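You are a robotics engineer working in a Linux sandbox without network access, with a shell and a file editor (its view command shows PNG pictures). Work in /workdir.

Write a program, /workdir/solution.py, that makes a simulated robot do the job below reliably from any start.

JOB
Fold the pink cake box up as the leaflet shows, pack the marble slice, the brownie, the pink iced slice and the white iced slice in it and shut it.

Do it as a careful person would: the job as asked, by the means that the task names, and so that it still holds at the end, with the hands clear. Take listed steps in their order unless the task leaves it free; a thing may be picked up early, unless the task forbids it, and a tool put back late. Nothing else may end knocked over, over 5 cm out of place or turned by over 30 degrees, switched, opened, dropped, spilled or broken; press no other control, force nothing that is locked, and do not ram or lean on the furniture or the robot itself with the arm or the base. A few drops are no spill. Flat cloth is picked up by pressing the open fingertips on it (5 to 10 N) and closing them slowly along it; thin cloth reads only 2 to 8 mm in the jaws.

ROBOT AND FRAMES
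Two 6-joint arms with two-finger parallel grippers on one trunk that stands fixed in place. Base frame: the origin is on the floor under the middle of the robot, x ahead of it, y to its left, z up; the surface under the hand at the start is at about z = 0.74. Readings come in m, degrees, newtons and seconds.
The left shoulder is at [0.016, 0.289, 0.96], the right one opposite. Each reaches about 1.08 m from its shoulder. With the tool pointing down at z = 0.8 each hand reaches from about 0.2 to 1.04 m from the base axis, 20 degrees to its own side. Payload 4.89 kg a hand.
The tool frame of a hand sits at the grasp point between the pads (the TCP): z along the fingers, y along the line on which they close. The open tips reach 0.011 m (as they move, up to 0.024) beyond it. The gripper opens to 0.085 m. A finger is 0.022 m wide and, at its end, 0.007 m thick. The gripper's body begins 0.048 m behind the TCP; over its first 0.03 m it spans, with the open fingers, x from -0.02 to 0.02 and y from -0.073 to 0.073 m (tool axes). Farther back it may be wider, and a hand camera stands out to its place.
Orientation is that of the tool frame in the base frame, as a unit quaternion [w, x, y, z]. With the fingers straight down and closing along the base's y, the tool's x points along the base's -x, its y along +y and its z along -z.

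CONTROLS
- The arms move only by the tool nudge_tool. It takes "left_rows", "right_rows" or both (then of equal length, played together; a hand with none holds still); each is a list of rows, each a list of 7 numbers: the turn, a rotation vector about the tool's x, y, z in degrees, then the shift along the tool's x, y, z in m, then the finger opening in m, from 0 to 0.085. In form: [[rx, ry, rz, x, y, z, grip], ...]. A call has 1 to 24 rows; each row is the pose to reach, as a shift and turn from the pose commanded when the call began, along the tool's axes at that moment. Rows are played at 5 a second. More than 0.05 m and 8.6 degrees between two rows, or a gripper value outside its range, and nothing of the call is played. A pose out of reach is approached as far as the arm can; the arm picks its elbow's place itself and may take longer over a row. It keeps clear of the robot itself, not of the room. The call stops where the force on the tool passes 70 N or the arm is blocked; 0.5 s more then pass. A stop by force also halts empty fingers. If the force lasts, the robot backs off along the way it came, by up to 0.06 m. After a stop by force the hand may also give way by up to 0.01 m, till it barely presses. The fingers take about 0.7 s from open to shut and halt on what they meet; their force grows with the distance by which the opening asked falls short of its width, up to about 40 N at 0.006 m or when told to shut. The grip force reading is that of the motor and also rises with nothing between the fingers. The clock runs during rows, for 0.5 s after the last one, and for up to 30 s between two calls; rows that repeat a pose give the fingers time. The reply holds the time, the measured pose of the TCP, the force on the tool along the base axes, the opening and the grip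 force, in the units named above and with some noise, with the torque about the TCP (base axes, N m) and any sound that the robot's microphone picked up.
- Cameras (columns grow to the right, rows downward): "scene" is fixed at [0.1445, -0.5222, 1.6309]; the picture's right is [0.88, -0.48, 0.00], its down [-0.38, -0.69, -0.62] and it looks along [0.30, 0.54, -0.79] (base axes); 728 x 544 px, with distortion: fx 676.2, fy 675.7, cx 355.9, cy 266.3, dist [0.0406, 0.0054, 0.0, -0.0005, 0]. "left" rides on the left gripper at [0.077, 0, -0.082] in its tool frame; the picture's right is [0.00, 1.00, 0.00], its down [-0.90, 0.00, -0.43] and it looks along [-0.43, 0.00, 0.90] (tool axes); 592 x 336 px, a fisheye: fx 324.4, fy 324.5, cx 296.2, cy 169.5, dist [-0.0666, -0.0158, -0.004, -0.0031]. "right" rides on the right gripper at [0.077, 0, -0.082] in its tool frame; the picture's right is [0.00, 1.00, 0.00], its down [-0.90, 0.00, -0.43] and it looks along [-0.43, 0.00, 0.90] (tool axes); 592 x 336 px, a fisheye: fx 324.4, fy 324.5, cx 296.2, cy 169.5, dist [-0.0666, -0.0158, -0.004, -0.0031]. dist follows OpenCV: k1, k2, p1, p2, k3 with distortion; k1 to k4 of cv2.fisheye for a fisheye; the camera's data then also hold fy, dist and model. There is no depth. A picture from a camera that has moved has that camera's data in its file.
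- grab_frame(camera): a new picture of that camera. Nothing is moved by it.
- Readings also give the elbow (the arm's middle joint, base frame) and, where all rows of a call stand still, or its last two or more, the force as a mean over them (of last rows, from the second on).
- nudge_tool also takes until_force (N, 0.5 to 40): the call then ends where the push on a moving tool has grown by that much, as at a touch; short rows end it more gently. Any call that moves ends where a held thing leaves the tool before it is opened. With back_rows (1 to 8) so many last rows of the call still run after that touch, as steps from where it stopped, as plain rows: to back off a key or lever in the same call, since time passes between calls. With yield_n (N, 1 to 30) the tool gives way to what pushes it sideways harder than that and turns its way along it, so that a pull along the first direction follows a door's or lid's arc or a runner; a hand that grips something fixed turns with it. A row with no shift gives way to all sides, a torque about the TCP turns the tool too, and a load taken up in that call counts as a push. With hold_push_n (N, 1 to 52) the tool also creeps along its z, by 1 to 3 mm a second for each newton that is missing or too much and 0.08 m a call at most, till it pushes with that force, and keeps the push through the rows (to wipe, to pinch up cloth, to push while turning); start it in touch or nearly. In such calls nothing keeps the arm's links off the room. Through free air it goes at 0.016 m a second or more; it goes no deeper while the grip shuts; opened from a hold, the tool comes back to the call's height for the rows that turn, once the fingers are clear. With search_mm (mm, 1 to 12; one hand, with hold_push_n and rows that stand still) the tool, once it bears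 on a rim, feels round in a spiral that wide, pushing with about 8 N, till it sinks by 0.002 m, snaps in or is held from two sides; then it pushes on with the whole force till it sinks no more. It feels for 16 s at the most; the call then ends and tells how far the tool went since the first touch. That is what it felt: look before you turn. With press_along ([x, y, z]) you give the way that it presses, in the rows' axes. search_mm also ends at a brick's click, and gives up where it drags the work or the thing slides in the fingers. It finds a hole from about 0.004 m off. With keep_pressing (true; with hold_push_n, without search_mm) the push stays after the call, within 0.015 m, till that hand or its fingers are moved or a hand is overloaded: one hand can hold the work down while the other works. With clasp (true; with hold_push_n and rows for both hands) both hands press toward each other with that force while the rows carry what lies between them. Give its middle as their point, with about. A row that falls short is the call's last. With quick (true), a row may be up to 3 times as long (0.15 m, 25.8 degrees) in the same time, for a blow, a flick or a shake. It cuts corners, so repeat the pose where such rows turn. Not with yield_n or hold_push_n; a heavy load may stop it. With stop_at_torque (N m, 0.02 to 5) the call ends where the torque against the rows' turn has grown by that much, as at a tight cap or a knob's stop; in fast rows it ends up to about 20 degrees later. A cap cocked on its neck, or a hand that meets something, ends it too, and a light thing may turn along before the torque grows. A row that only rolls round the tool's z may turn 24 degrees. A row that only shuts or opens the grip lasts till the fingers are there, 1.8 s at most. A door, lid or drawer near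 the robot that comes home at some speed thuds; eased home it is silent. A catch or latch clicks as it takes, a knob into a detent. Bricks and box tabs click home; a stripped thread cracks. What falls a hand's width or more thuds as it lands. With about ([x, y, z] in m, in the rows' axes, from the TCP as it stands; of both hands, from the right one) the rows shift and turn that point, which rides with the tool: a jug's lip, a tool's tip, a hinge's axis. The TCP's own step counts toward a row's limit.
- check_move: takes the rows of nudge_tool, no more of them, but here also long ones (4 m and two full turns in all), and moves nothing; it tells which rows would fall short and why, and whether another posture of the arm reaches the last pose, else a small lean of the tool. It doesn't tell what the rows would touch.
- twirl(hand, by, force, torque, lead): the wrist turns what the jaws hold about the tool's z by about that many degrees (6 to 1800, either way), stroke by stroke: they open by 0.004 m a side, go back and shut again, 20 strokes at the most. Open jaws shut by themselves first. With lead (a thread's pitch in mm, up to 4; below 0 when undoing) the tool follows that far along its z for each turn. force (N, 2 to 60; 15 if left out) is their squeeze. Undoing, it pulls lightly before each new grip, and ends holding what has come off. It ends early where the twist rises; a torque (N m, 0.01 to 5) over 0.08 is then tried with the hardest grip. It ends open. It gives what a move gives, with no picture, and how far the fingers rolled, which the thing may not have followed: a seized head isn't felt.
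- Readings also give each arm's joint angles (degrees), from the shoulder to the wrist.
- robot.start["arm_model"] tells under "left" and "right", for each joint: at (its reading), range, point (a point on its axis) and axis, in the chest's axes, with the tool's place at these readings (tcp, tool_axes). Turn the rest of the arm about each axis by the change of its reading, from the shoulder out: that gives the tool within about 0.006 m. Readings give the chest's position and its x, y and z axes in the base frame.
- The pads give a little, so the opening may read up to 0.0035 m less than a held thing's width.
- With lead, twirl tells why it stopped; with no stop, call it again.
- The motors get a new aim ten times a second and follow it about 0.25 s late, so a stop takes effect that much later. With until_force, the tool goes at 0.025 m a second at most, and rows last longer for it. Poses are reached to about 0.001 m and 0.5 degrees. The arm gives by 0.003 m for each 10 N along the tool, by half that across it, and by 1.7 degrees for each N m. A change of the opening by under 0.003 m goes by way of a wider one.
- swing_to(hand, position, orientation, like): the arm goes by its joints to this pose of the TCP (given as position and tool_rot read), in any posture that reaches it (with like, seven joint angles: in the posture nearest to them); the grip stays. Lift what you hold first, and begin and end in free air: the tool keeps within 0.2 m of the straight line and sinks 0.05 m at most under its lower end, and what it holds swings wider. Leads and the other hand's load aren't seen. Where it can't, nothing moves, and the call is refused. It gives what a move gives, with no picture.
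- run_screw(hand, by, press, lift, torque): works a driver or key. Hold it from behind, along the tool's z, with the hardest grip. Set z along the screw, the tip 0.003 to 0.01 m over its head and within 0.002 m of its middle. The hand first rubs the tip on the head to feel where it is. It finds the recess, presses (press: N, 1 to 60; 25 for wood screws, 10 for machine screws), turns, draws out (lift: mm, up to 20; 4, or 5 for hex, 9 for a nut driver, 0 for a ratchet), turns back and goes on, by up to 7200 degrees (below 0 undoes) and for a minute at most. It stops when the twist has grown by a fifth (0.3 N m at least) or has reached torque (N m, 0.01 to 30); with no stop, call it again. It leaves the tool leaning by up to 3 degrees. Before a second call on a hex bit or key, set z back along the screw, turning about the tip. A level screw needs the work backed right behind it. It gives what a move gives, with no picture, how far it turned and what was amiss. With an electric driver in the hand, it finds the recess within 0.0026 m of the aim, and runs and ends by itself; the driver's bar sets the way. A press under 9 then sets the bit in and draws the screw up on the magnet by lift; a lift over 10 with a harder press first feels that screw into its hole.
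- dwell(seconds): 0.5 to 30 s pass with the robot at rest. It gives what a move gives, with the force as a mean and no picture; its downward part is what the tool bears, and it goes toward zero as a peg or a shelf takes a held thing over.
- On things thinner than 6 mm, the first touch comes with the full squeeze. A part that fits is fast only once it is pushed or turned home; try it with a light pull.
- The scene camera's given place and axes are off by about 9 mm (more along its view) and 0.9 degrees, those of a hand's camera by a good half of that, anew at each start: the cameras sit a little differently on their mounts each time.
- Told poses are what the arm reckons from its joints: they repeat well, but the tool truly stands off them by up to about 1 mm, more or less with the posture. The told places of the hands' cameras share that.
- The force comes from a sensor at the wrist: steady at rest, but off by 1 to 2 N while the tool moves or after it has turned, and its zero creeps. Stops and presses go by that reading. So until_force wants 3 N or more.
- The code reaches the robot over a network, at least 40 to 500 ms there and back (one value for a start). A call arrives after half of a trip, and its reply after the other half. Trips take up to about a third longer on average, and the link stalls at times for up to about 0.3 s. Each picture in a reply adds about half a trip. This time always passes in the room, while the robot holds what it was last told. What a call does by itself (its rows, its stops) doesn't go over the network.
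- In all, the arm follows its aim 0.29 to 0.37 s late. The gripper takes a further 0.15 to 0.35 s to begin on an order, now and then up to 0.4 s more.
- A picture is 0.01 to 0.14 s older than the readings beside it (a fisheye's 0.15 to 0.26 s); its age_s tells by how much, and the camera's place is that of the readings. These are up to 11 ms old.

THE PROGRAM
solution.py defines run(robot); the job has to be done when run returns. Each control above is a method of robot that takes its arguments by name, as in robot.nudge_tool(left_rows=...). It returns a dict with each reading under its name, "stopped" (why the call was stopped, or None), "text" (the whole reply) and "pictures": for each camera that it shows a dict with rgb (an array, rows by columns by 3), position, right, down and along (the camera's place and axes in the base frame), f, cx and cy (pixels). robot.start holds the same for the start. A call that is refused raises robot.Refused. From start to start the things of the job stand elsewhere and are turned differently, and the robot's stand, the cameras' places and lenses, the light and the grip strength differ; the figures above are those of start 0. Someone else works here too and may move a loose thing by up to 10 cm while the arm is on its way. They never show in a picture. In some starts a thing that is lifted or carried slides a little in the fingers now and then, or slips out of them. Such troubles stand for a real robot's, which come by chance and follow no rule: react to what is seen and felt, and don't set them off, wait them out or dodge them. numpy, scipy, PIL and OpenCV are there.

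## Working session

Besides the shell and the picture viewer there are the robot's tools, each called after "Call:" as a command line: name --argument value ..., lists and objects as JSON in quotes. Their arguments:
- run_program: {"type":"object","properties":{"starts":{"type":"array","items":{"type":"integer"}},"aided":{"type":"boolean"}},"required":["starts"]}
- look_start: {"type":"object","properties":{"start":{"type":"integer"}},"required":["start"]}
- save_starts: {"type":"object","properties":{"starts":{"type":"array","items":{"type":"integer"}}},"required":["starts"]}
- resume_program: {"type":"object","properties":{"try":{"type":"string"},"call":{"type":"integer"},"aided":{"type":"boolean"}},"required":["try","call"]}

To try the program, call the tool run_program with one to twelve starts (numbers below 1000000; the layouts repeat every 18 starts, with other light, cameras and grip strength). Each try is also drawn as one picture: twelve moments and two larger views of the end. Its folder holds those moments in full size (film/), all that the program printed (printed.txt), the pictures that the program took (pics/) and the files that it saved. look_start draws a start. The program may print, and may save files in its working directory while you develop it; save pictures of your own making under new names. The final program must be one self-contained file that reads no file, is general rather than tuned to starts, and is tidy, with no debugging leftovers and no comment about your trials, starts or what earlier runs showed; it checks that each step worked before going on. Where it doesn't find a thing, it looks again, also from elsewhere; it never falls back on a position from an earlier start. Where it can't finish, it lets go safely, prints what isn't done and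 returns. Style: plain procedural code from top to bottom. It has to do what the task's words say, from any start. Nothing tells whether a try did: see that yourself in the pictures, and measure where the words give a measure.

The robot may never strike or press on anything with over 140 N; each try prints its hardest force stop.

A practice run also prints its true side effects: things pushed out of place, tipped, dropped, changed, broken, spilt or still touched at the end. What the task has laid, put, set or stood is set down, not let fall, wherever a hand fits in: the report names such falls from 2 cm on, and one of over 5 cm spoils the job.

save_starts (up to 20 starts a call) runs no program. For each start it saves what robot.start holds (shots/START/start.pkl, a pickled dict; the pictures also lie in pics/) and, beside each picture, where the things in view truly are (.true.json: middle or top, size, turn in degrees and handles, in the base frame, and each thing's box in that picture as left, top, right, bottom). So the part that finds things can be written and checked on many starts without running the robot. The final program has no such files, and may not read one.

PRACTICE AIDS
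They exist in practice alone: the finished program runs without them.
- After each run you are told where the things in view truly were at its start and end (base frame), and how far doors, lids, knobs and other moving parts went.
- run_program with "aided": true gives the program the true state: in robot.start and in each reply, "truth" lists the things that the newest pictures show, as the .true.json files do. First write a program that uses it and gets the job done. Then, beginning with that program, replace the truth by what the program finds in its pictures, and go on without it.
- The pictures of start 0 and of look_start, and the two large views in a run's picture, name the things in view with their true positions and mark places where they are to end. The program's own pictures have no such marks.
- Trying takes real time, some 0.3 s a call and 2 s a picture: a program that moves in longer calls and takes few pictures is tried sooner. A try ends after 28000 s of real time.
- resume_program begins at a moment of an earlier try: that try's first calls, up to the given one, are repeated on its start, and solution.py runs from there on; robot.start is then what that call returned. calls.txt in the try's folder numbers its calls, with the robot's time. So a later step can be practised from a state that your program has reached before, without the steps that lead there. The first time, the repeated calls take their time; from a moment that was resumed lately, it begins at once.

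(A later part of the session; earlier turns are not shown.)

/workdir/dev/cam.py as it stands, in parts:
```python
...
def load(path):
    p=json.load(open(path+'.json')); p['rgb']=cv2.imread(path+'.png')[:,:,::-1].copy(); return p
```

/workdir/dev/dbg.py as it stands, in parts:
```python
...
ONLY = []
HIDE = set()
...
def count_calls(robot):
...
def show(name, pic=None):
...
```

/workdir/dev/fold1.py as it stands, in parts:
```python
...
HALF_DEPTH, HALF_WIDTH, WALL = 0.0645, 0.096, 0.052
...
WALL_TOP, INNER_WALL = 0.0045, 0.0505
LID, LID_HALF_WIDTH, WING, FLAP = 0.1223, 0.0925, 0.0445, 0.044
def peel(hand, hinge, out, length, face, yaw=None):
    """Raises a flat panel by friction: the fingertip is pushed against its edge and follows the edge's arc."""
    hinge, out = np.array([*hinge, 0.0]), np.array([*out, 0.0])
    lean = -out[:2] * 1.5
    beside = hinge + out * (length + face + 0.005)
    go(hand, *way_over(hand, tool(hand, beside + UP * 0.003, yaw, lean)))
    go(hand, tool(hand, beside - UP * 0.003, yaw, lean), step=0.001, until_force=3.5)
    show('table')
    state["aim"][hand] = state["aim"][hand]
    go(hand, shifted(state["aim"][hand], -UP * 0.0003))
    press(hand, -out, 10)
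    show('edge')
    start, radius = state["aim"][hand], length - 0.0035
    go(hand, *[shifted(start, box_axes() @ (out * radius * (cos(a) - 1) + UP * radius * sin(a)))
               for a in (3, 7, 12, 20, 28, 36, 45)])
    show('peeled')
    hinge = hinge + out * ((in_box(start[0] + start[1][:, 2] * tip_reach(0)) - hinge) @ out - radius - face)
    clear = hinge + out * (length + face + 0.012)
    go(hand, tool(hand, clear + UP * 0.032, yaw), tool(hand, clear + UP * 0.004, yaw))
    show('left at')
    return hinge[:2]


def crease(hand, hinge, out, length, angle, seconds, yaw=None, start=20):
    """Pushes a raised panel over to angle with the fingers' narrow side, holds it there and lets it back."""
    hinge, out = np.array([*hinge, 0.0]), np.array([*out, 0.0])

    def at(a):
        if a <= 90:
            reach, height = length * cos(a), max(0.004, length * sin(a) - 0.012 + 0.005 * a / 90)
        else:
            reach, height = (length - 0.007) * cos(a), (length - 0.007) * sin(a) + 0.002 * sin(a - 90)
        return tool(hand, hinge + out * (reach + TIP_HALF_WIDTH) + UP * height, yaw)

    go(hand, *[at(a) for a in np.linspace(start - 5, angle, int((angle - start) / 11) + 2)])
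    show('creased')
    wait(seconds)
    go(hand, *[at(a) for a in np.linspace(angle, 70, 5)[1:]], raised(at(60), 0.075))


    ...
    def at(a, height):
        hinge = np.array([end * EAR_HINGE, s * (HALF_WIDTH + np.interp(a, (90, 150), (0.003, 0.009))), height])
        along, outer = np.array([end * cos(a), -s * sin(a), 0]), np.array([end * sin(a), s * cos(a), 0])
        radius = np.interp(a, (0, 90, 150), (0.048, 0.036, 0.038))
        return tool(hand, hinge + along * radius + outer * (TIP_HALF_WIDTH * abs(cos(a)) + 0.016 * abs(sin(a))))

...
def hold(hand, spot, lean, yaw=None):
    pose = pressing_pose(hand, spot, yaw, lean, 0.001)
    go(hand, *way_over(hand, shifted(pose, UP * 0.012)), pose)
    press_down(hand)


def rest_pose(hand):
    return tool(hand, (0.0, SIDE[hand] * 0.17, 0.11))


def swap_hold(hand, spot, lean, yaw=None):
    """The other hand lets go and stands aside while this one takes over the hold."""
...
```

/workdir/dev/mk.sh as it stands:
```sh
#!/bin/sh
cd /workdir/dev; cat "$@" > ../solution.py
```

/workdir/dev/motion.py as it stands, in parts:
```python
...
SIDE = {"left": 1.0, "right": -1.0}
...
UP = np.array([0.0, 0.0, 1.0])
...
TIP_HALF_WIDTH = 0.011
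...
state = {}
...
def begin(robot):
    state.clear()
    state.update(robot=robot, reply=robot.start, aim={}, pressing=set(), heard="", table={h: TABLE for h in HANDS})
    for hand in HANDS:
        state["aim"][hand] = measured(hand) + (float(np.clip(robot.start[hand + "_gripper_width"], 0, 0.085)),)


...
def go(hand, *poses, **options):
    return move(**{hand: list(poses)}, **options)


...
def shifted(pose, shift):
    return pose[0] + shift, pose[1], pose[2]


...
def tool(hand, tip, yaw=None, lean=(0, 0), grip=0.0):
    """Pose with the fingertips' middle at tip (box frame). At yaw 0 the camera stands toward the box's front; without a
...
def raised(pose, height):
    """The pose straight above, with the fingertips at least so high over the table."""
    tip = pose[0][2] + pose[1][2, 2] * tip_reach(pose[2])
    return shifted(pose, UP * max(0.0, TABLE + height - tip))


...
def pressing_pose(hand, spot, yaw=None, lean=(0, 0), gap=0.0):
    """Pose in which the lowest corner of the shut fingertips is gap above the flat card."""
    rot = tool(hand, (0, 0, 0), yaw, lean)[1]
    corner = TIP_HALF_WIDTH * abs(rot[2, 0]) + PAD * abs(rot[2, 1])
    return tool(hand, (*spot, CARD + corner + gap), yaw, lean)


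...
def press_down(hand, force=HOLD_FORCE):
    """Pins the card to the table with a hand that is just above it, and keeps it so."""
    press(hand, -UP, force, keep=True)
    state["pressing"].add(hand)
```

```bash
cd /workdir; cat dev/mock.py dev/mockrun.py dev/cam.py; ls runs/025_start0/pics runs/026_start0/pics runs/025_start0/film | head -60; cat shots/0/pics/000_scene.true.json | head -150
```

```text
"""Offline stand-in for the robot: follows the rows by inverse kinematics and records clearances."""
import numpy as np, pickle, json
from scipy.spatial.transform import Rotation as Rot
CH=np.array([0,0,0.96])
def fk(m,q):
    R=np.eye(3);t=np.zeros(3);pts=[];axs=[]
    for i in range(7):
        p=np.array(m['point'][i]);a=np.array(m['axis'][i])
        pts.append(R@p+t+CH);axs.append(R@a)
        if i==2: continue
        Q=Rot.from_rotvec(a/np.linalg.norm(a)*np.radians(q[i]-m['at'][i])).as_matrix()
        t=R@(p-Q@p)+t;R=R@Q
    T=Rot.from_matrix(np.array(m['tool_axes']).T).as_matrix()
    return R@np.array(m['tcp'])+t+CH,R@T,np.array(pts),np.array(axs)
IDX=[0,1,3,4,5,6]
def ik(m,q,p,R):
    q=np.array(q,float);rg=np.array(m['range'])
    for it in range(30):
        P,Q,pts,axs=fk(m,q)
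        e=np.r_[p-P,Rot.from_matrix(R@Q.T).as_rotvec()]
        if np.abs(e).max()<2e-4: break
        J=np.array([np.r_[np.cross(axs[i],P-pts[i]),axs[i]] for i in IDX]).T
        d=np.degrees(J.T@np.linalg.solve(J@J.T+1e-5*np.eye(6),e))
        q[IDX]+=d*min(1,15/np.abs(d).max());q=np.clip(q,rg[:,0],rg[:,1])
    return q,np.linalg.norm(e[:3]),np.degrees(np.linalg.norm(e[3:]))
def capsules(m,q,g):
    P,R,pts,axs=fk(m,q);T=lambda x,y,z:P+R@[x,y,z];C={}
    tip=0.024-0.013*(g/0.085)**2.5
    for s in (1,-1):
        for x in (0.005,-0.005):
            C['finger%d%g'%(s,x)]=(T(x,s*(g/2+0.006),tip-0.008),T(x,s*(g/2+0.006),tip-0.04),0.0075)
            C['link%d%g'%(s,x)]=(T(1.5*x,s*(0.018+g/2),tip-0.052),T(1.5*x,s*(0.053+g/8),tip-0.094),0.012)
    C['body']=(T(0,0,-0.11),T(0,0,-0.27),0.041)
    C['palm']=(T(0,-0.015,-0.075),T(0,0.015,-0.075),0.026)
    C['cam']=(T(0.08,0,-0.10),T(0.045,0,-0.115),0.024)
    C['knob']=(T(-0.043,0,-0.095),T(-0.043,0,-0.118),0.018)
    w2=P-R[:,2]*0.242; d=(pts[5]-w2)/np.linalg.norm(pts[5]-w2)
    C['w2']=(w2,pts[5]+d*0.025,0.043)
    l=(pts[5]-pts[4])/np.linalg.norm(pts[5]-pts[4])
    C['w1']=(pts[5],pts[4]-l*0.02,0.043)
    C['fore']=(pts[3],pts[4],0.047)
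    C['elbow']=(pts[3],pts[3]+l*0.15,0.062)
    C['upper']=(pts[1],pts[3]+l*0.131,0.057)
    C['shoulder']=(pts[0],pts[1]+l*0.02,0.062)
    C['base']=(pts[0]+[0,0,-0.16],pts[0]+[0,0,0.02],0.072)
    return C
def spheres(C):
    c=[];r=[];n=[]
    for k,(a,b,rad) in C.items():
        N=int(np.linalg.norm(b-a)/(rad*0.6))+2
        for t in np.linspace(0,1,N): c.append(a+(b-a)*t);r.append(rad);n.append(k)
    return np.array(c),np.array(r),n
class Mock:
    class Refused(Exception): pass
    def __init__(s,start):
        d=pickle.load(open(f'/workdir/shots/{start}/start.pkl','rb'))
        th={}
        for c in ['scene','left','right']:
            for t in json.load(open(f'/workdir/shots/{start}/pics/000_{c}.true.json'))['things']: th[t['name']]=t
        d['truth']=list(th.values()); s.things=th
        s.start=d;s.m=d['arm_model'];s.q={h:np.array(s.m[h]['at']) for h in s.m};s.g={h:0.085 for h in s.m}
        s.cmd={h:fk(s.m[h],s.q[h])[:2] for h in s.m};s.t=0;s.tag='';s.log={};s.calls=0;s.obst=None
        for h in s.m: d.update(s.reply(None))
    def reply(s,stopped):
        r={'stopped':stopped,'text':'click','clock':s.t,'pictures':{},'truth':list(s.things.values())}
        for h in s.m:
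            p,R=s.cmd[h];x,y,z,w=Rot.from_matrix(R).as_quat()
            r.update({h+"_position":list(p),h+'_tool_rot':[w,x,y,z],h+'_gripper_width':s.g[h],h+'_ft_force':[0,0,0],h+'_mean force':[0,0,0],h+'_grip_force':20,h+'_joint angles':list(s.q[h])})
        if stopped is None and s.calls==0: r.pop('pictures')
        return r
    def rec(s,k,v,info):
        L=s.log.setdefault(s.tag,{})
        if k not in L or v<L[k][0]: L[k]=(v,info)
    def check(s):
        A=spheres(capsules(s.m['left'],s.q['left'],s.g['left']));B=spheres(capsules(s.m['right'],s.q['right'],s.g['right']))
        D=np.linalg.norm(A[0][:,None]-B[0][None],axis=2)-A[1][:,None]-B[1][None]
        i,j=np.unravel_index(D.argmin(),D.shape);s.rec('arms',D[i,j]*1000,A[2][i]+'/'+B[2][j])
        for h,X in (('left',A),('right',B)):
            far=np.array([n in('base','shoulder','upper') for n in X[2]]);near=np.array([n not in('base','shoulder','upper','elbow','fore') for n in X[2]])
            D=np.linalg.norm(X[0][far][:,None]-X[0][near][None],axis=2)-X[1][far][:,None]-X[1][near][None]
            s.rec('self',D.min()*1000,h)
            nf=np.array([not n.startswith(('finger','base')) for n in X[2]])
            z=(X[0][:,2]-X[1]-0.74)[nf];s.rec('table',z.min()*1000,h+np.array(X[2])[nf][z.argmin()])
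            D=np.linalg.norm(np.maximum(X[0][near][:,[0,2]]-[0.16,0.80],0),axis=1)-X[1][near];s.rec('stand',D.min()*1000,h)
            rg=np.array(s.m[h]['range'])[IDX];q=s.q[h][IDX];mg=np.minimum(q-rg[:,0],rg[:,1]-q);s.rec('joint',mg.min(),h+str(IDX[mg.argmin()]+1))
            s.rec('sing',min(abs(q[4]),180-abs(q[4])),h)
            if 'box leaflet' in s.things:
                t=s.things['box leaflet'];a=np.radians(t['yaw']+90);d=X[0]-[t['centre'][0],t['centre'][1],0.74]
                u=d[:,0]*np.cos(a)+d[:,1]*np.sin(a);v=-d[:,0]*np.sin(a)+d[:,1]*np.cos(a)
                e=np.array([0.193,0.265]);k=np.clip(((u+0.0965)*e[0]+d[:,2]*e[1])/(e@e),0,1)
                D=np.sqrt((u+0.0965-k*e[0])**2+(d[:,2]-k*e[1])**2+np.maximum(np.abs(v)-0.21,0)**2)-X[1];s.rec('leaflet',D.min()*1000,h+X[2][D.argmin()])
            if s.obst is not None:
                O=s.obst()
                if len(O):
                    D=(np.linalg.norm(X[0][nf][:,None]-O[None],axis=2)-X[1][nf][:,None]).min(1);s.rec('box',D.min()*1000,h+np.array(X[2])[nf][D.argmin()])
    def nudge_tool(s,left_rows=None,right_rows=None,until_force=None,quick=False,**k):
        s.calls+=1;rows={h:r for h,r in (('left',left_rows),('right',right_rows)) if r};n=len(list(rows.values())[0]);assert n<=24
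        c0=dict(s.cmd);stop=None
        if until_force: n=max(1,int(n*0.65));stop='the force on the tool changed by as much as was asked'
        for i in range(n):
            for h,r in rows.items():
                p=c0[h][0]+c0[h][1]@r[i][3:6];R=c0[h][1]@Rot.from_rotvec(np.radians(r[i][:3])).as_matrix()
                rv=np.degrees(Rot.from_matrix(s.cmd[h][1].T@R).as_rotvec());lim=3 if quick else 1
                assert np.linalg.norm(p-s.cmd[h][0])<=0.05*lim and np.linalg.norm(rv)<=(24 if np.hypot(*rv[:2])<1e-3 and np.linalg.norm(p-s.cmd[h][0])<1e-6 else 8.6*lim),(s.tag,i,h,p-s.cmd[h][0],rv)
                assert 0<=r[i][6]<=0.085
                s.cmd[h]=(p,R);s.g[h]=r[i][6];s.q[h],e,a=ik(s.m[h],s.q[h],p,R);s.rec('reach',-max(e*1000,a),h)
            s.check()
        s.t+=n*0.2+0.95;r=s.reply(stop)
        if k.get('hold_push_n') and 'press_along' in k:
            for h in rows: r[h+'_ft_force']=list(-s.cmd[h][1]@k['press_along']*k['hold_push_n']); r[h+'_position']=list(s.cmd[h][0]+s.cmd[h][1]@(np.array([.00015,.00015,.0003])*-np.array(k['press_along'])*k['hold_push_n']))
        return r
    def dwell(s,seconds): s.calls+=1;s.t+=seconds+0.9;return s.reply(None)
    def grab_frame(s,camera): s.t+=0.4;return {'pictures':{camera:None},'truth':list(s.things.values())}
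    def report(s,lim={'arms':25,'self':25,'table':15,'stand':20,'joint':5,'sing':15,'leaflet':20,'reach':-1,'box':5}):
        out=[]
        for tag,L in s.log.items():
            bad=['%s %.0f (%s)'%(k,v,i) for k,(v,i) in L.items() if v<lim[k]]
            if bad: out.append('[%s: %s]'%(tag,', '.join(bad)))
        return ' '.join(out)
import sys, runpy, mock
for s in map(int,sys.argv[1:]) if len(sys.argv)>1 else range(18):
    G=runpy.run_path('/workdir/solution.py'); r=mock.Mock(s); G['run'](r); print(s,'t=%.0f calls=%d'%(r.t,r.calls),r.report(),flush=True)
import numpy as np, cv2, pickle, json
def project(pic, P):
    P=np.asarray(P,float); d=P-np.array(pic['position'])
    x=d@np.array(pic['right']); y=d@np.array(pic['down']); z=d@np.array(pic['along'])
    k=pic['dist']
    if pic['model']=='fisheye':
        r=np.hypot(x,y)+1e-12; t=np.arctan2(r,z); t2=t*t
        td=t*(1+t2*(k[0]+t2*(k[1]+t2*(k[2]+t2*k[3]))))
        td=np.where(t>1.25,10,td)
        a,b=x/r*td,y/r*td
    else:
        x=x/z;y=y/z;r2=x*x+y*y;f=1+r2*(k[0]+r2*(k[1]+r2*k[4]))
        a=x*f+2*k[2]*x*y+k[3]*(r2+2*x*x); b=y*f+k[2]*(r2+2*y*y)+2*k[3]*x*y
    return np.stack([pic['f']*a+pic['cx'],pic['fy']*b+pic['cy']],-1)
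def ortho(pic,c,yaw,z,ur,vr,res):
    a=np.radians(yaw);u=np.array([np.cos(a),np.sin(a),0]);v=np.array([-u[1],u[0],0])
    U,V=np.meshgrid(np.arange(ur[0],ur[1],res),np.arange(vr[1],vr[0],-res))
    P=np.array([c[0],c[1],z])+U[...,None]*u+V[...,None]*v
    px=project(pic,P).astype(np.float32)
    return cv2.remap(pic['rgb'],px[...,0],px[...,1],cv2.INTER_CUBIC)
def load(path):
    p=json.load(open(path+'.json')); p['rgb']=cv2.imread(path+'.png')[:,:,::-1].copy(); return p
runs/025_start0/film:
00_129s.png
01_137s.png
02_137s.png
03_144s.png
04_144s.png
05_152s.png
06_152s.png
07_161s.png
08_161s.png
09_170s.png
10_170s.png
11_175s.png

runs/025_start0/pics:
076_right.json
076_right.png
081_right.json
081_right.png
105_right.json
105_right.png
{"time_s": 0.0, "things": [{"name": "pink cake box", "centre": [0.409, 0.124, 0.741], "size": [0.192, 0.129, 0.002], "yaw": -104.0, "tilt": 0, "foot_top_z": [0.74, 0.742], "box": [252, 225, 353, 331]}, {"name": "marble slice", "centre": [0.393, -0.274, 0.755], "size": [0.034, 0.06, 0.023], "yaw": -45.0, "tilt": 0, "foot_top_z": [0.744, 0.767], "box": [407, 458, 444, 514]}, {"name": "pink cake box inside", "top": [0.41, 0.124, 0.742], "size": [0.166, 0.096], "yaw": -104.0}, {"name": "brownie", "centre": [0.453, -0.333, 0.755], "size": [0.034, 0.06, 0.023], "yaw": -45.0, "tilt": 0, "foot_top_z": [0.744, 0.767], "box": [474, 474, 509, 515]}, {"name": "pink iced slice", "centre": [0.523, -0.262, 0.755], "size": [0.034, 0.06, 0.023], "yaw": -45.0, "tilt": 0, "foot_top_z": [0.744, 0.767], "box": [484, 406, 517, 459]}, {"name": "white iced slice", "centre": [0.463, -0.203, 0.755], "size": [0.034, 0.06, 0.023], "yaw": -45.0, "tilt": 0, "foot_top_z": [0.744, 0.767], "box": [423, 391, 457, 442]}, {"name": "pink cake box lid", "centre": [0.581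, 0.08, 0.741], "moves": "turns", "axis": [-0.25, -0.97, 0.0], "pivot": [0.522, 0.095, 0.741], "now": -0.0, "shut_open": [90.0, 0.0], "box": [355, 208, 458, 305]}, {"name": "cake finger tray", "centre": [0.458, -0.268, 0.745], "size": [0.19, 0.21, 0.011], "yaw": -45.0, "tilt": 0, "foot_top_z": [0.74, 0.751], "box": [377, 377, 541, 517]}, {"name": "pink cake box lid flap", "centre": [0.662, 0.059, 0.741], "handles": [[0.676, 0.056, 0.741]], "moves": "turns", "axis": [-0.25, -0.97, 0.0], "pivot": [0.64, 0.065, 0.741], "now": -0.0, "shut_open": [90.0, 0.0], "box": [423, 210, 480, 288]}, {"name": "pink cake box left lid wing", "centre": [0.612, 0.188, 0.741], "handles": [[0.629, 0.201, 0.741]], "moves": "turns", "axis": [0.97, -0.25, 0.0], "pivot": [0.605, 0.17, 0.741], "now": 0.0, "shut_open": [90.0, 0.0], "box": [358, 193, 420, 221]}, {"name": "pink cake box back wall", "centre": [0.497, 0.102, 0.741], "moves": "turns", "axis": [-0.25, -0.97, 0.0], "pivot": [0.472, 0.108, 0.741], "now": -0.0, "shut_open": [90.0, 0.0], "box": [326, 220, 386, 314]}, {"name": "pink cake box right lid wing", "centre": [0.556, -0.029, 0.741], "handles": [[0.564, -0.049, 0.741]], "moves": "turns", "axis": [-0.97, 0.25, 0.0], "pivot": [0.558, -0.01, 0.741], "now": 0.0, "shut_open": [90.0, 0.0], "box": [388, 290, 455, 321]}, {"name": "pink cake box left back ear", "centre": [0.527, 0.22, 0.741], "handles": [[0.545, 0.204, 0.741]], "moves": "turns", "axis": [-0.25, -0.97, 0.0], "pivot": [0.5, 0.228, 0.741], "now": 0.0, "shut_open": [90.0, 0.0], "box": [318, 201, 356, 225]}, {"name": "pink cake box right back ear", "centre": [0.466, -0.016, 0.741], "handles": [[0.487, -0.017, 0.741]], "moves": "turns", "axis": [-0.25, -0.97, 0.0], "pivot": [0.439, -0.01, 0.741], "now": 0.0, "shut_open": [90.0, 0.0],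 "box": [353, 307, 394, 340]}, {"name": "pink cake box left side", "centre": [0.44, 0.243, 0.741], "moves": "turns", "axis": [0.97, -0.25, 0.0], "pivot": [0.433, 0.217, 0.741], "now": -0.0, "shut_open": [90.0, 0.0], "box": [248, 204, 325, 239]}, {"name": "box leaflet", "centre": [0.9, 0.09, 0.873], "size": [0.42, 0.193, 0.265], "yaw": -88.0, "tilt": 0, "foot_top_z": [0.74, 1.005], "box": [441, -14, 730, 286]}]}ls: cannot access 'runs/026_start0/pics': No such file or directory
```

```bash
cd /workdir/dev; cat > m3.py <<'EOF'
def run(robot):
    begin(count_calls(robot)); state['box']=np.array([0.451,0.163,-1.0]); HIDE.update(['lbe','rbe']); hand='right'
    a=state['aim'][hand]; state['aim'][hand]=a=(a[0],a[1],0.0); show('0')
    b=state['aim']['left']; state['aim']['left']=(b[0],b[1],0.0)
    top=shifted(pressing_pose('left',(-HALF_DEPTH+WALL_TOP/2,0.045),None,(0,25)),UP*0.058)
    side=raised(tool('left',(0.02,0.06,0.08),None,(10,25)),0.08)
    go('left',raised(state['aim']['left'],0.07),side,shifted(top,UP*0.015),top); show('above')
    press_down('left',12); show('pressed')
    go(hand,*[(a[0],a[1],0.010)]*3); show('open10')
    press_down('left',25); show('pressed25')
    go(hand,*[(a[0],a[1],0.0)]*3); show('shut')
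    go(hand,*[(a[0],a[1],0.03)]*3); show('open')
    go('left',raised(state['aim']['left'],0.1)); show('left up')
    go(hand,raised(state['aim'][hand],0.1)); show('right up','right')
EOF
./mk.sh motion.py fold1.py dbg.py m3.py
```

```text
(no output)
```

Call:
resume_program --try "025_start0" --call 77 --aided true

```text
start 0: the program ran to its end; ended at 188 s after 9 calls; force stops 0; side effects: none; picture: runs/027_start0/film.png
truly, at the start (base frame, m): pink cake box middle [0.409, 0.124, 0.741], turned -104.0 degrees; marble slice middle [0.393, -0.274, 0.755], turned -45.0 degrees; pink cake box inside top [0.41, 0.124, 0.742], turned -104.0 degrees; brownie middle [0.453, -0.333, 0.755], turned -45.0 degrees; pink iced slice middle [0.523, -0.262, 0.755], turned -45.0 degrees; white iced slice middle [0.463, -0.203, 0.755], turned -45.0 degrees; pink cake box lid middle [0.581, 0.08, 0.741], turned to -0.0 degrees (shut 90.0, open 0.0); cake finger tray middle [0.458, -0.268, 0.745], turned -45.0 degrees; pink cake box lid flap middle [0.662, 0.059, 0.741], turned to -0.0 degrees (shut 90.0, open 0.0); pink cake box left lid wing middle [0.612, 0.188, 0.741], turned to 0.0 degrees (shut 90.0, open 0.0); pink cake box back wall middle [0.497, 0.102, 0.741], turned to -0.0 degrees (shut 90.0, open 0.0); pink cake box right lid wing middle [0.556, -0.029, 0.741], turned to 0.0 degrees (shut 90.0, open 0.0); pink cake box left back ear middle [0.527, 0.22, 0.741], turned to 0.0 degrees (shut 90.0, open 0.0); pink cake box right back ear middle [0.466, -0.016, 0.741], turned to 0.0 degrees (shut 90.0, open 0.0); pink cake box left side middle [0.44, 0.243, 0.741], turned to -0.0 degrees (shut 90.0, open 0.0); box leaflet middle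 [0.9, 0.09, 0.873], turned -88.0 degrees
truly, at the end (base frame, m): pink cake box middle [0.446, 0.159, 0.741], turned -91.0 degrees; marble slice middle [0.393, -0.274, 0.755], turned -45.0 degrees; pink cake box inside top [0.447, 0.159, 0.742], turned -91.0 degrees; brownie middle [0.453, -0.333, 0.755], turned -45.0 degrees; pink iced slice middle [0.523, -0.262, 0.755], turned -45.0 degrees; white iced slice middle [0.463, -0.203, 0.755], turned -45.0 degrees; pink cake box inner wall middle [0.374, 0.16, 0.794], turned to 71.1 degrees (shut 90.0, open 0.0); pink cake box wall top middle [0.349, 0.16, 0.784], turned to 40.1 degrees (shut 90.0, open 0.0); pink cake box front wall middle [0.365, 0.16, 0.762], turned to 52.0 degrees (shut 90.0, open 0.0); pink cake box left front ear middle [0.382, 0.229, 0.769], turned to 84.3 degrees (shut 90.0, open 0.0); pink cake box right front ear middle [0.38, 0.09, 0.769], turned to 84.3 degrees (shut 90.0, open 0.0); pink cake box left side middle [0.447, 0.257, 0.767], turned to 85.2 degrees (shut 90.0, open 0.0); pink cake box right side middle [0.444, 0.06, 0.767], turned to 85.2 degrees (shut 90.0, open 0.0); pink cake box left back ear middle [0.513, 0.228, 0.769], turned to 80.6 degrees (shut 90.0, open 0.0); pink cake box right back ear middle [0.511, 0.087, 0.769], turned to 81.9 degrees (shut 90.0, open 0.0); pink cake box back wall middle [0.536, 0.157, 0.741], turned to -0.0 degrees (shut 90.0, open 0.0)
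truly, parts that move: pink cake box lid turns from 90 (shut) to 0 (open) degrees: -0 at the start, -0 to -0 on the way, -0 at the end; pink cake box lid flap turns from 90 (shut) to 0 (open) degrees: -0 at the start, -0 to -0 on the way, -0 at the end; pink cake box left lid wing turns from 90 (shut) to 0 (open) degrees: 0 at the start, 0 to 0 on the way, 0 at the end; pink cake box back wall turns from 90 (shut) to 0 (open) degrees: -0 at the start, -0.1 to 0.3 on the way, -0 at the end; pink cake box right lid wing turns from 90 (shut) to 0 (open) degrees: 0 at the start, 0 to 0 on the way, 0 at the end; pink cake box left back ear turns from 90 (shut) to 0 (open) degrees: 0 at the start, 0 to 81.2 on the way, 80.6 at the end; pink cake box right back ear turns from 90 (shut) to 0 (open) degrees: 0 at the start, 0 to 82.5 on the way, 81.9 at the end; pink cake box left side turns from 90 (shut) to 0 (open) degrees: -0 at the start, -0 to 88.9 on the way, 85.2 at the end
0 0 t=170 L[42.8,-0.1,2.5] F[-1,2,29] g0 R[-61.4,-0.1,16.4] F[5,-2,0] g6 | fw=90 iw=127 lfe=90 ls=88 rfe=90 rs=88 wt=53 | box[1, 0, 1] 0 tilt0 
1 above t=173 L[-64.5,45.2,59.1] F[1,-1,12] g0 R[-62.7,0.0,16.4] F[-1,2,-1] g6 | fw=90 iw=126 lfe=90 ls=88 rfe=90 rs=88 wt=54 | box[0, 0, 1] 0 tilt0 
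2 pressed t=176 L[-64.5,45.1,59.1] F[1,0,12] g0 R[-62.8,-0.1,16.4] F[-1,0,-1] g6 | fw=90 iw=125 lfe=90 ls=88 rfe=90 rs=88 wt=54 | box[0, 0, 1] 0 tilt0 
3 open10 t=178 L[-64.5,45.1,58.8] F[2,-1,11] g0 R[-62.9,-0.6,16.5] F[0,0,-1] g10 | fw=90 iw=117 lfe=90 ls=88 rfe=90 rs=88 wt=60 | box[0, 0, 1] 0 tilt0 
4 pressed25 t=181 L[-63.8,45.0,57.9] F[0,-3,28] g0 R[-63.1,-0.6,16.5] F[0,0,-1] g10 | fw=90 iw=105 lfe=90 ls=89 rfe=90 rs=89 wt=73 | box[0, 0, 1] 0 tilt0 
5 shut t=183 L[-64.3,45.1,58.0] F[-1,-3,26] g0 R[-63.0,-0.7,16.7] F[2,1,1] g6 | fw=90 iw=107 lfe=90 ls=89 rfe=90 rs=89 wt=73 | box[0, 0, 1] 0 tilt0 
6 open t=185 L[-63.7,45.1,57.8] F[0,-2,24] g0 R[-63.2,-0.8,17.7] F[0,0,-1] g30 | fw=90 iw=100 lfe=90 ls=89 rfe=90 rs=89 wt=79 | box[0, 0, 1] -1 tilt0 
7 left up t=186 L[-66.5,45.9,96.6] F[2,5,-9] g0 R[-62.3,-1.0,21.3] F[-1,-6,8] g30 | fw=88 iw=92 lfe=90 ls=88 rfe=90 rs=88 wt=54 | box[-10, 0, 1] 0 tilt0 
9 right up t=188 L[-63.3,45.8,110.0] F[-2,3,29] g0 R[-64.3,-6.6,85.4] F[3,-4,-31] g30 | fw=52 iw=71 lfe=84 ls=85 rfe=84 rs=85 wt=40 | box[-5, -4, 1] 0 tilt0
```

```bash
cd /workdir/dev; cat > m3.py <<'EOF'
def run(robot):
    begin(count_calls(robot)); state['box']=np.array([0.451,0.163,-1.0]); HIDE.update(['lbe','rbe','lfe','rfe']); hand='right'
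    a=state['aim'][hand]; state['aim'][hand]=a=(a[0],a[1],0.0); show('0')
    b=state['aim']['left']; state['aim']['left']=(b[0],b[1],0.0)
    top=shifted(pressing_pose('left',(-HALF_DEPTH+WALL_TOP/2,0.05),None,(0,28)),UP*0.058)
    side=raised(tool('left',(0.02,0.06,0.08),None,(10,25)),0.08)
    go('left',raised(state['aim']['left'],0.07),side,shifted(top,UP*0.015),top); show('above')
    go(hand,*[(a[0],a[1],0.010)]*3); show('open10')
    press_down('left',30); show('pressed30')
    press_down('left',40); show('pressed40')
    press_down('left',50); show('pressed50')
    go(hand,*[(a[0],a[1],0.0)]*3); show('shut')
    go(hand,*[(a[0],a[1],0.03)]*3); show('open')
    go('left',raised(state['aim']['left'],0.08),rest_pose('left')); show('left up')
    go(hand,raised(state['aim'][hand],0.1)); show('right up','right')
EOF
./mk.sh motion.py fold1.py dbg.py m3.py
```

```text
(no output)
```

Call:
resume_program --try "025_start0" --call 77 --aided true

```text
start 0: the program ran to its end; ended at 191 s after 10 calls; force stops 0; side effects: none; picture: runs/028_start0/film.png
truly, at the start (base frame, m): pink cake box middle [0.409, 0.124, 0.741], turned -104.0 degrees; marble slice middle [0.393, -0.274, 0.755], turned -45.0 degrees; pink cake box inside top [0.41, 0.124, 0.742], turned -104.0 degrees; brownie middle [0.453, -0.333, 0.755], turned -45.0 degrees; pink iced slice middle [0.523, -0.262, 0.755], turned -45.0 degrees; white iced slice middle [0.463, -0.203, 0.755], turned -45.0 degrees; pink cake box lid middle [0.581, 0.08, 0.741], turned to -0.0 degrees (shut 90.0, open 0.0); cake finger tray middle [0.458, -0.268, 0.745], turned -45.0 degrees; pink cake box lid flap middle [0.662, 0.059, 0.741], turned to -0.0 degrees (shut 90.0,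 open 0.0); pink cake box left lid wing middle [0.612, 0.188, 0.741], turned to 0.0 degrees (shut 90.0, open 0.0); pink cake box back wall middle [0.497, 0.102, 0.741], turned to -0.0 degrees (shut 90.0, open 0.0); pink cake box right lid wing middle [0.556, -0.029, 0.741], turned to 0.0 degrees (shut 90.0, open 0.0); pink cake box left back ear middle [0.527, 0.22, 0.741], turned to 0.0 degrees (shut 90.0, open 0.0); pink cake box right back ear middle [0.466, -0.016, 0.741], turned to 0.0 degrees (shut 90.0, open 0.0); pink cake box left side middle [0.44, 0.243, 0.741], turned to -0.0 degrees (shut 90.0, open 0.0); box leaflet middle [0.9, 0.09, 0.873], turned -88.0 degrees
truly, at the end (base frame, m): pink cake box middle [0.451, 0.163, 0.741], turned -91.0 degrees; marble slice middle [0.393, -0.274, 0.755], turned -45.0 degrees; pink cake box inside top [0.452, 0.163, 0.742], turned -91.0 degrees; brownie middle [0.453, -0.333, 0.755], turned -45.0 degrees; pink iced slice middle [0.523, -0.262, 0.755], turned -45.0 degrees; white iced slice middle [0.463, -0.203, 0.755], turned -45.0 degrees; pink cake box wall top middle [0.388, 0.164, 0.793], turned to 88.1 degrees (shut 90.0, open 0.0); pink cake box inner wall middle [0.391, 0.164, 0.768], turned to 91.1 degrees (shut 90.0, open 0.0); pink cake box front wall middle [0.386, 0.165, 0.767], turned to 89.5 degrees (shut 90.0, open 0.0); pink cake box left front ear middle [0.39, 0.232, 0.767], turned to 89.6 degrees (shut 90.0, open 0.0); pink cake box left side middle [0.453, 0.259, 0.767], turned to 89.2 degrees (shut 90.0, open 0.0); pink cake box right side middle [0.449, 0.067, 0.767], turned to 89.2 degrees (shut 90.0, open 0.0); pink cake box left back ear middle [0.519, 0.23, 0.767], turned to 81.1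 degrees (shut 90.0, open 0.0); pink cake box right back ear middle [0.515, 0.093, 0.767], turned to 82.5 degrees (shut 90.0, open 0.0); pink cake box back wall middle [0.542, 0.161, 0.741], turned to -0.2 degrees (shut 90.0, open 0.0); pink cake box left lid wing middle [0.634, 0.271, 0.741], turned to 0.0 degrees (shut 90.0, open 0.0)
truly, parts that move: pink cake box lid turns from 90 (shut) to 0 (open) degrees: -0 at the start, -0 to -0 on the way, -0 at the end; pink cake box lid flap turns from 90 (shut) to 0 (open) degrees: -0 at the start, -0 to -0 on the way, -0 at the end; pink cake box left lid wing turns from 90 (shut) to 0 (open) degrees: 0 at the start, 0 to 0 on the way, 0 at the end; pink cake box back wall turns from 90 (shut) to 0 (open) degrees: -0 at the start, -0.4 to 0.2 on the way, -0.2 at the end; pink cake box right lid wing turns from 90 (shut) to 0 (open) degrees: 0 at the start, 0 to 0 on the way, 0 at the end; pink cake box left back ear turns from 90 (shut) to 0 (open) degrees: 0 at the start, 0 to 81.2 on the way, 81.1 at the end; pink cake box right back ear turns from 90 (shut) to 0 (open) degrees: 0 at the start, 0 to 82.5 on the way, 82.5 at the end; pink cake box left side turns from 90 (shut) to 0 (open) degrees: -0 at the start, -0 to 89.2 on the way, 89.2 at the end
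0 0 t=170 L[42.8,-0.1,2.5] F[-1,2,29] g0 R[-61.4,-0.1,16.4] F[5,-2,0] g6 | fw=90 iw=127 ls=88 rs=88 wt=53 | box[1, 0, 1] 0 tilt0 
1 above t=173 L[-64.6,50.7,59.6] F[4,-1,12] g0 R[-62.8,-0.1,16.4] F[-2,2,-1] g6 | fw=90 iw=126 ls=88 rs=88 wt=54 | box[0, 0, 1] 0 tilt0 
2 open10 t=176 L[-64.5,50.6,59.4] F[2,-1,13] g0 R[-63.0,-0.9,16.5] F[1,1,-1] g10 | fw=90 iw=117 ls=88 rs=88 wt=60 | box[0, 0, 1] 0 tilt0 
3 pressed30 t=178 L[-63.7,50.6,58.7] F[1,-2,29] g0 R[-63.3,-1.2,16.5] F[0,0,-1] g10 | fw=90 iw=105 ls=89 rs=89 wt=73 | box[0, 0, 1] 0 tilt0 
4 pressed40 t=181 L[-63.6,50.6,58.5] F[-1,-2,38] g0 R[-63.3,-1.2,16.6] F[0,0,-1] g10 | fw=90 iw=105 ls=89 rs=89 wt=73 | box[0, 0, 1] 0 tilt0 
5 pressed50 t=183 L[-63.6,50.6,58.3] F[-3,-2,48] g0 R[-63.3,-1.4,16.7] F[1,1,-1] g10 | fw=90 iw=105 ls=89 rs=89 wt=73 | box[0, 0, 1] 0 tilt0 
6 shut t=185 L[-63.7,50.8,58.3] F[-4,-2,49] g0 R[-62.7,-1.0,16.8] F[3,0,0] g6 | fw=90 iw=107 ls=89 rs=89 wt=74 | box[0, 0, 1] 0 tilt0 
7 open t=187 L[-63.3,50.8,57.8] F[-3,-3,51] g0 R[-64.1,-0.8,18.0] F[-1,0,-1] g30 | fw=90 iw=91 ls=89 rs=89 wt=88 | box[0, 0, 1] 0 tilt0 ['heard: click, click']
8 left up t=189 L[-1.6,171.6,107.1] F[0,0,0] g0 R[-63.0,-0.4,17.4] F[-1,0,-1] g30 | fw=90 iw=91 ls=89 rs=89 wt=88 | box[0, 0, 1] 0 tilt0 
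10 right up t=191 L[-1.5,171.9,107.3] F[0,0,0] g0 R[-63.6,-1.1,99.1] F[-1,0,-1] g30 | fw=90 iw=91 ls=89 rs=89 wt=88 | box[0, 0, 1] 0 tilt0
```

```bash
cd /workdir; cat > /tmp/lay.py <<'EOF'
import json,numpy as np,pickle
for s in range(18):
    th={}
    for c in ['scene','left','right']:
        for t in json.load(open(f'shots/{s}/pics/000_{c}.true.json'))['things']: th[t['name']]=t
    b=th['pink cake box'];l=th.get('box leaflet');t=th.get('cake finger tray')
    bx,by=b['centre'][:2];gx=max(bx,min(0.45,bx+0.085))
    o='%2d box %.3f %.3f %4.0f'%(s,bx,by,b['yaw']+90)
    if l: o+=' | leaf %.3f %.3f %3.0f dx %.3f gap_after %.3f'%(*l['centre'][:2],l['yaw']+90,l['centre'][0]-bx,l['centre'][0]-0.0965-gx-0.283)
    if t: o+=' | tray %.3f %.3f %4.0f'%(*t['centre'][:2],t['yaw'])
    o+=' others '+str([(n,x['centre'][:2]) for n,x in th.items() if 'pink cake' not in n and 'slice' not in n and n not in('brownie','box leaflet','cake finger tray')])
    print(o)
EOF
python3 /tmp/lay.py; tail -12 runs/028_start0/calls.txt
```

```text
 0 box 0.409 0.124  -14 | leaf 0.900 0.090   2 dx 0.491 gap_after 0.071 | tray 0.458 -0.268  -45 others []
 1 box 0.379 0.143   -6 | leaf 0.864 0.229   4 dx 0.485 gap_after 0.034 others [('blue stoneware crock', [0.829, 0.595])]
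 2 box 0.513 0.165    0 others []
 3 box 0.478 0.266   29 | leaf 0.945 0.286  -1 dx 0.467 gap_after 0.087 | tray 0.516 -0.171  162 others []
 4 box 0.373 0.196   26 | leaf 0.851 0.223   0 dx 0.478 gap_after 0.021 | tray 0.433 -0.119  -91 others []
 5 box 0.349 0.169    7 | leaf 0.860 0.248   4 dx 0.511 gap_after 0.046 | tray 0.396 -0.137 -110 others []
 6 box 0.376 0.255  -16 | leaf 0.852 0.284   3 dx 0.476 gap_after 0.022 others []
 7 box 0.508 0.181   -1 others []
 8 box 0.362 0.046  -22 | leaf 0.867 0.113  -1 dx 0.505 gap_after 0.040 others []
 9 box 0.443 0.207   13 | tray 0.499 -0.101  154 others []
10 box 0.462 0.215   15 | leaf 0.960 0.156  -1 dx 0.498 gap_after 0.118 | tray 0.514 -0.114   20 others []
11 box 0.389 0.154   -5 | leaf 0.868 0.216  -1 dx 0.479 gap_after 0.038 others []
12 box 0.431 0.224  -17 | leaf 0.900 0.174  -2 dx 0.469 gap_after 0.071 | tray 0.428 -0.215   88 others []
13 box 0.450 0.186   -3 | tray 0.527 -0.140  -12 others []
14 box 0.436 0.069   17 others []
15 box 0.398 0.171    1 | leaf 0.915 0.165   1 dx 0.517 gap_after 0.086 | tray 0.411 -0.127  171 others []
16 box 0.357 0.141   32 | leaf 0.851 0.223  -2 dx 0.494 gap_after 0.029 | tray 0.370 -0.234 -115 others []
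17 box 0.430 0.182  -25 others []
76 168.5 s nudge_tool
77 170.3 s nudge_tool
78 173.3 s nudge_tool
79 175.9 s nudge_tool
80 178.2 s nudge_tool
81 180.6 s nudge_tool
82 183.0 s nudge_tool
83 184.9 s nudge_tool
84 187.1 s nudge_tool
85 189.2 s nudge_tool
86 190.6 s nudge_tool
87 191.0 s grab_frame
```

View /workdir/runs/028_start0/film.png

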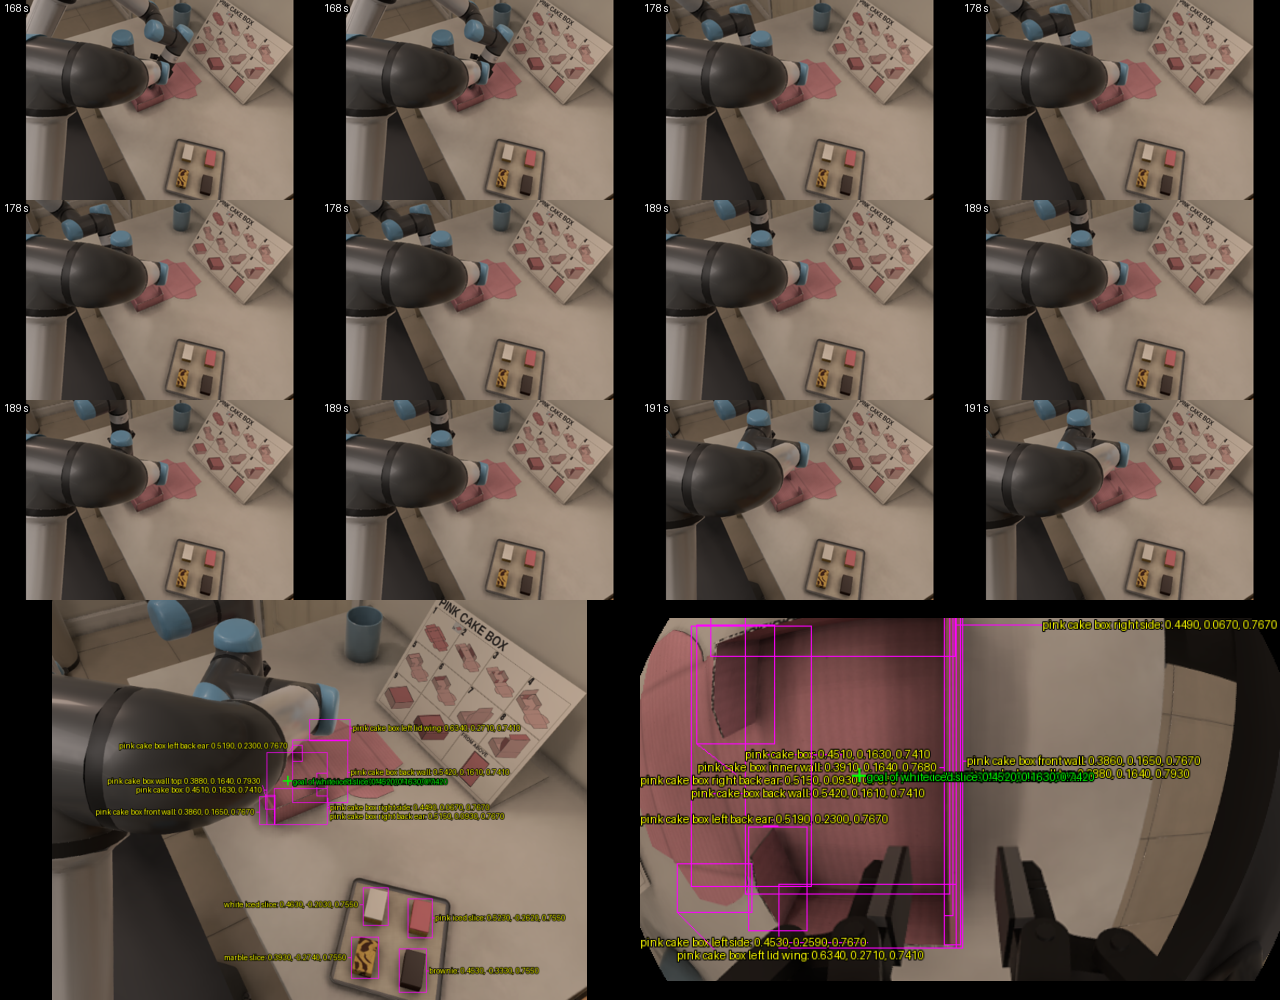

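```bash
cd /workdir/dev; cat > fold2.py <<'EOF'


LID_HINGE = HALF_DEPTH + WALL
FLAP_HINGE = LID_HINGE + LID


def fold_wing(hand, angle=170, seconds=5):
    s = SIDE[hand]
    hinge = peel(hand, (0.196, s * LID_HALF_WIDTH), (0, s), WING, TIP_HALF_WIDTH)
    crease(hand, hinge, (0, s), WING, angle, seconds)


def fold_flap(hand, angle=172, seconds=6):
    hinge = peel(hand, (FLAP_HINGE, SIDE[hand] * 0.03), (1, 0), FLAP, TIP_HALF_WIDTH, 0)
    crease(hand, hinge, (1, 0), FLAP, angle, seconds, 0)
EOF
cat > m3.py <<'EOF'
def run(robot):
    begin(count_calls(robot)); state['box']=np.array([0.451,0.163,-1.0]); HIDE.update(['lbe','rbe','lfe','rfe','ls','rs','fw','iw','wt'])
    ONLY[:]=['left']; hold('right',(0.165,-0.035),(0,-25)); fold_wing('left'); show('wing','left')
    ONLY[:]=['right']; swap_hold('left',(0.165,0.035),(0,25)); fold_wing('right'); show('wing','right'); fold_flap('right'); show('flap','right'); show('flap','left')
EOF
./mk.sh motion.py fold1.py fold2.py dbg.py m3.py
```

```text
(no output)
```

Call:
resume_program --try "028_start0" --call 86 --aided true

```text
start 0: the program ran to its end; ended at 279 s after 35 calls; force stops 0; side effects: slice box lid is still touched; picture: runs/029_start0/film.png
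truly, at the start (base frame, m): pink cake box middle [0.409, 0.124, 0.741], turned -104.0 degrees; marble slice middle [0.393, -0.274, 0.755], turned -45.0 degrees; pink cake box inside top [0.41, 0.124, 0.742], turned -104.0 degrees; brownie middle [0.453, -0.333, 0.755], turned -45.0 degrees; pink iced slice middle [0.523, -0.262, 0.755], turned -45.0 degrees; white iced slice middle [0.463, -0.203, 0.755], turned -45.0 degrees; pink cake box lid middle [0.581, 0.08, 0.741], turned to -0.0 degrees (shut 90.0, open 0.0); cake finger tray middle [0.458, -0.268, 0.745], turned -45.0 degrees; pink cake box lid flap middle [0.662, 0.059, 0.741], turned to -0.0 degrees (shut 90.0, open 0.0); pink cake box left lid wing middle [0.612, 0.188, 0.741], turned to 0.0 degrees (shut 90.0, open 0.0); pink cake box back wall middle [0.497, 0.102, 0.741], turned to -0.0 degrees (shut 90.0, open 0.0); pink cake box right lid wing middle [0.556, -0.029, 0.741], turned to 0.0 degrees (shut 90.0, open 0.0); pink cake box left back ear middle [0.527, 0.22, 0.741], turned to 0.0 degrees (shut 90.0, open 0.0); pink cake box right back ear middle [0.466, -0.016, 0.741], turned to 0.0 degrees (shut 90.0, open 0.0); pink cake box left side middle [0.44, 0.243, 0.741], turned to -0.0 degrees (shut 90.0, open 0.0); box leaflet middle [0.9, 0.09, 0.873], turned -88.0 degrees
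truly, at the end (base frame, m): pink cake box middle [0.453, 0.164, 0.741], turned -92.0 degrees; marble slice middle [0.393, -0.274, 0.755], turned -45.0 degrees; brownie middle [0.453, -0.333, 0.755], turned -45.0 degrees; pink iced slice middle [0.523, -0.262, 0.755], turned -45.0 degrees; white iced slice middle [0.463, -0.203, 0.755], turned -45.0 degrees; pink cake box left lid wing middle [0.636, 0.249, 0.76], turned to 98.9 degrees (shut 90.0, open 0.0); pink cake box lid middle [0.63, 0.159, 0.741], turned to 0.2 degrees (shut 90.0, open 0.0); pink cake box lid flap middle [0.687, 0.158, 0.762], turned to 101.7 degrees (shut 90.0, open 0.0); pink cake box back wall middle [0.543, 0.162, 0.741], turned to -0.2 degrees (shut 90.0, open 0.0); pink cake box left back ear middle [0.521, 0.231, 0.767], turned to 81.1 degrees (shut 90.0, open 0.0); pink cake box right lid wing middle [0.631, 0.071, 0.76], turned to 100.9 degrees (shut 90.0, open 0.0); pink cake box right back ear middle [0.516, 0.094, 0.767], turned to 82.4 degrees (shut 90.0, open 0.0); box leaflet middle [0.9, 0.09, 0.873], turned -88.0 degrees; pink cake box left side middle [0.455, 0.261, 0.767], turned to 89.1 degrees (shut 90.0, open 0.0); pink cake box right side middle [0.45, 0.068, 0.767], turned to 89.1 degrees (shut 90.0, open 0.0); pink cake box inner wall middle [0.393, 0.166, 0.768], turned to 91.3 degrees (shut 90.0, open 0.0)
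truly, parts that move: pink cake box lid turns from 90 (shut) to 0 (open) degrees: -0 at the start, -0 to 0.2 on the way, 0.2 at the end; pink cake box lid flap turns from 90 (shut) to 0 (open) degrees: -0 at the start, -0 to 171.1 on the way, 101.7 at the end; pink cake box left lid wing turns from 90 (shut) to 0 (open) degrees: 0 at the start, 0 to 167.9 on the way, 98.9 at the end; pink cake box back wall turns from 90 (shut) to 0 (open) degrees: -0 at the start, -0.4 to 0.2 on the way, -0.2 at the end; pink cake box right lid wing turns from 90 (shut) to 0 (open) degrees: 0 at the start, 0 to 170.3 on the way, 100.9 at the end; pink cake box left back ear turns from 90 (shut) to 0 (open) degrees: 0 at the start, 0 to 81.2 on the way, 81.1 at the end; pink cake box right back ear turns from 90 (shut) to 0 (open) degrees: 0 at the start, 0 to 82.5 on the way, 82.4 at the end; pink cake box left side turns from 90 (shut) to 0 (open) degrees: -0 at the start, -0 to 89.2 on the way, 89.1 at the end
4 table t=201 STOP L[195.3,153.0,-0.1] F[0,0,2] g0 |  | box[0, 0, 1] 0 tilt0 
6 edge t=204 L[195.4,147.9,0.0] F[-1,10,1] g0 |  | box[0, 0, 1] 0 tilt0 
7 peeled t=207 L[195.4,136.0,30.6] F[0,9,5] g0 | llw=43 | box[0, 0, 1] 0 tilt0 
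8 left at t=208 L[195.7,160.3,4.2] F[0,-1,0] g0 | llw=17 | box[0, 0, 1] 0 tilt0 
9 creased t=212 L[195.9,66.3,9.2] F[0,0,1] g0 | llw=168 | box[1, 0, 1] 0 tilt0 
12 wing t=220 L[196.1,128.5,74.1] F[0,0,-1] g0 | llw=99 | box[1, 0, 1] 0 tilt0 
16 table t=231 STOP R[195.6,-153.2,0.4] F[1,0,1] g0 | llw=99 | box[1, 0, 1] 0 tilt0 
18 edge t=235 R[196.4,-148.6,0.5] F[1,-10,2] g0 | llw=99 | box[1, 0, 1] 0 tilt0 
19 peeled t=237 R[196.1,-134.5,30.0] F[0,-5,3] g0 | llw=99 rlw=48 | box[1, 0, 1] 0 tilt0 
20 left at t=238 R[195.8,-161.1,4.1] F[0,0,0] g0 | llw=99 rlw=20 | box[1, 0, 1] 0 tilt0 
21 creased t=243 R[195.7,-67.7,8.5] F[-1,0,1] g0 | llw=99 rlw=170 | box[1, 1, 1] 0 tilt0 
24 wing t=251 R[196.6,-126.4,73.9] F[1,0,0] g0 | llw=99 rlw=101 | box[2, 1, 1] 0 tilt0 
26 table t=258 STOP R[298.3,-30.3,0.5] F[1,0,1] g0 | llw=99 rlw=101 | box[2, 1, 1] 0 tilt0 
28 edge t=261 R[295.4,-30.5,0.7] F[10,0,0] g0 | llw=99 rlw=101 | box[2, 1, 1] 0 tilt0 
29 peeled t=264 R[282.9,-30.7,31.7] F[8,0,4] g0 | llw=99 lf=44 rlw=101 | box[1, 1, 1] -1 tilt0 
30 left at t=265 R[306.8,-29.7,3.4] F[0,0,0] g0 | llw=99 lf=18 rlw=101 | box[1, 1, 1] -1 tilt0 
31 creased t=269 R[217.3,-30.1,7.0] F[1,0,1] g0 | llw=99 lf=171 rlw=101 | box[1, 1, 1] -1 tilt0 
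34 flap t=278 R[275.5,-30.5,74.7] F[0,0,-1] g0 | llw=99 lf=102 rlw=101 | box[2, 1, 1] -1 tilt0 
35 flap t=278 R[275.5,-30.5,74.7] F[0,0,-1] g0 | llw=99 lf=102 rlw=101 | box[2, 1, 1] -1 tilt0
```

```bash
cd /workdir/dev; cat > m3.py <<'EOF'
def run(robot):
    begin(count_calls(robot)); state['box']=np.array([0.453,0.164,-1.7]); HIDE.update(['lfe','rfe','ls','rs','fw','iw','wt'])
    b=state['aim']['left']; state['aim']['left']=(b[0],b[1],0.0)
    ONLY[:]=['right']; hand='right'
    hold('left',(-0.01,0.04),(0,22))
    hinge=peel(hand,(HALF_DEPTH,-0.03),(1,0),WALL+LID,TIP_HALF_WIDTH,0)
    crease(hand,hinge,(1,0),WALL+LID,90,5,0); show('up','right'); show('up','left')
EOF
python3 - <<'EOF'
import re
s=open('/workdir/dev/fold1.py').read()
s=s.replace("raised(at(60), 0.075))","raised(at(60), length + 0.023))").replace('''    state["aim"][hand] = state["aim"][hand]\n''','')
open('/workdir/dev/fold1.py','w').write(s)
EOF
./mk.sh motion.py fold1.py fold2.py dbg.py m3.py; tail -3 ../runs/029_start0/calls.txt
```

```text
119 277.9 s nudge_tool
120 278.4 s grab_frame
121 278.9 s grab_frame
```

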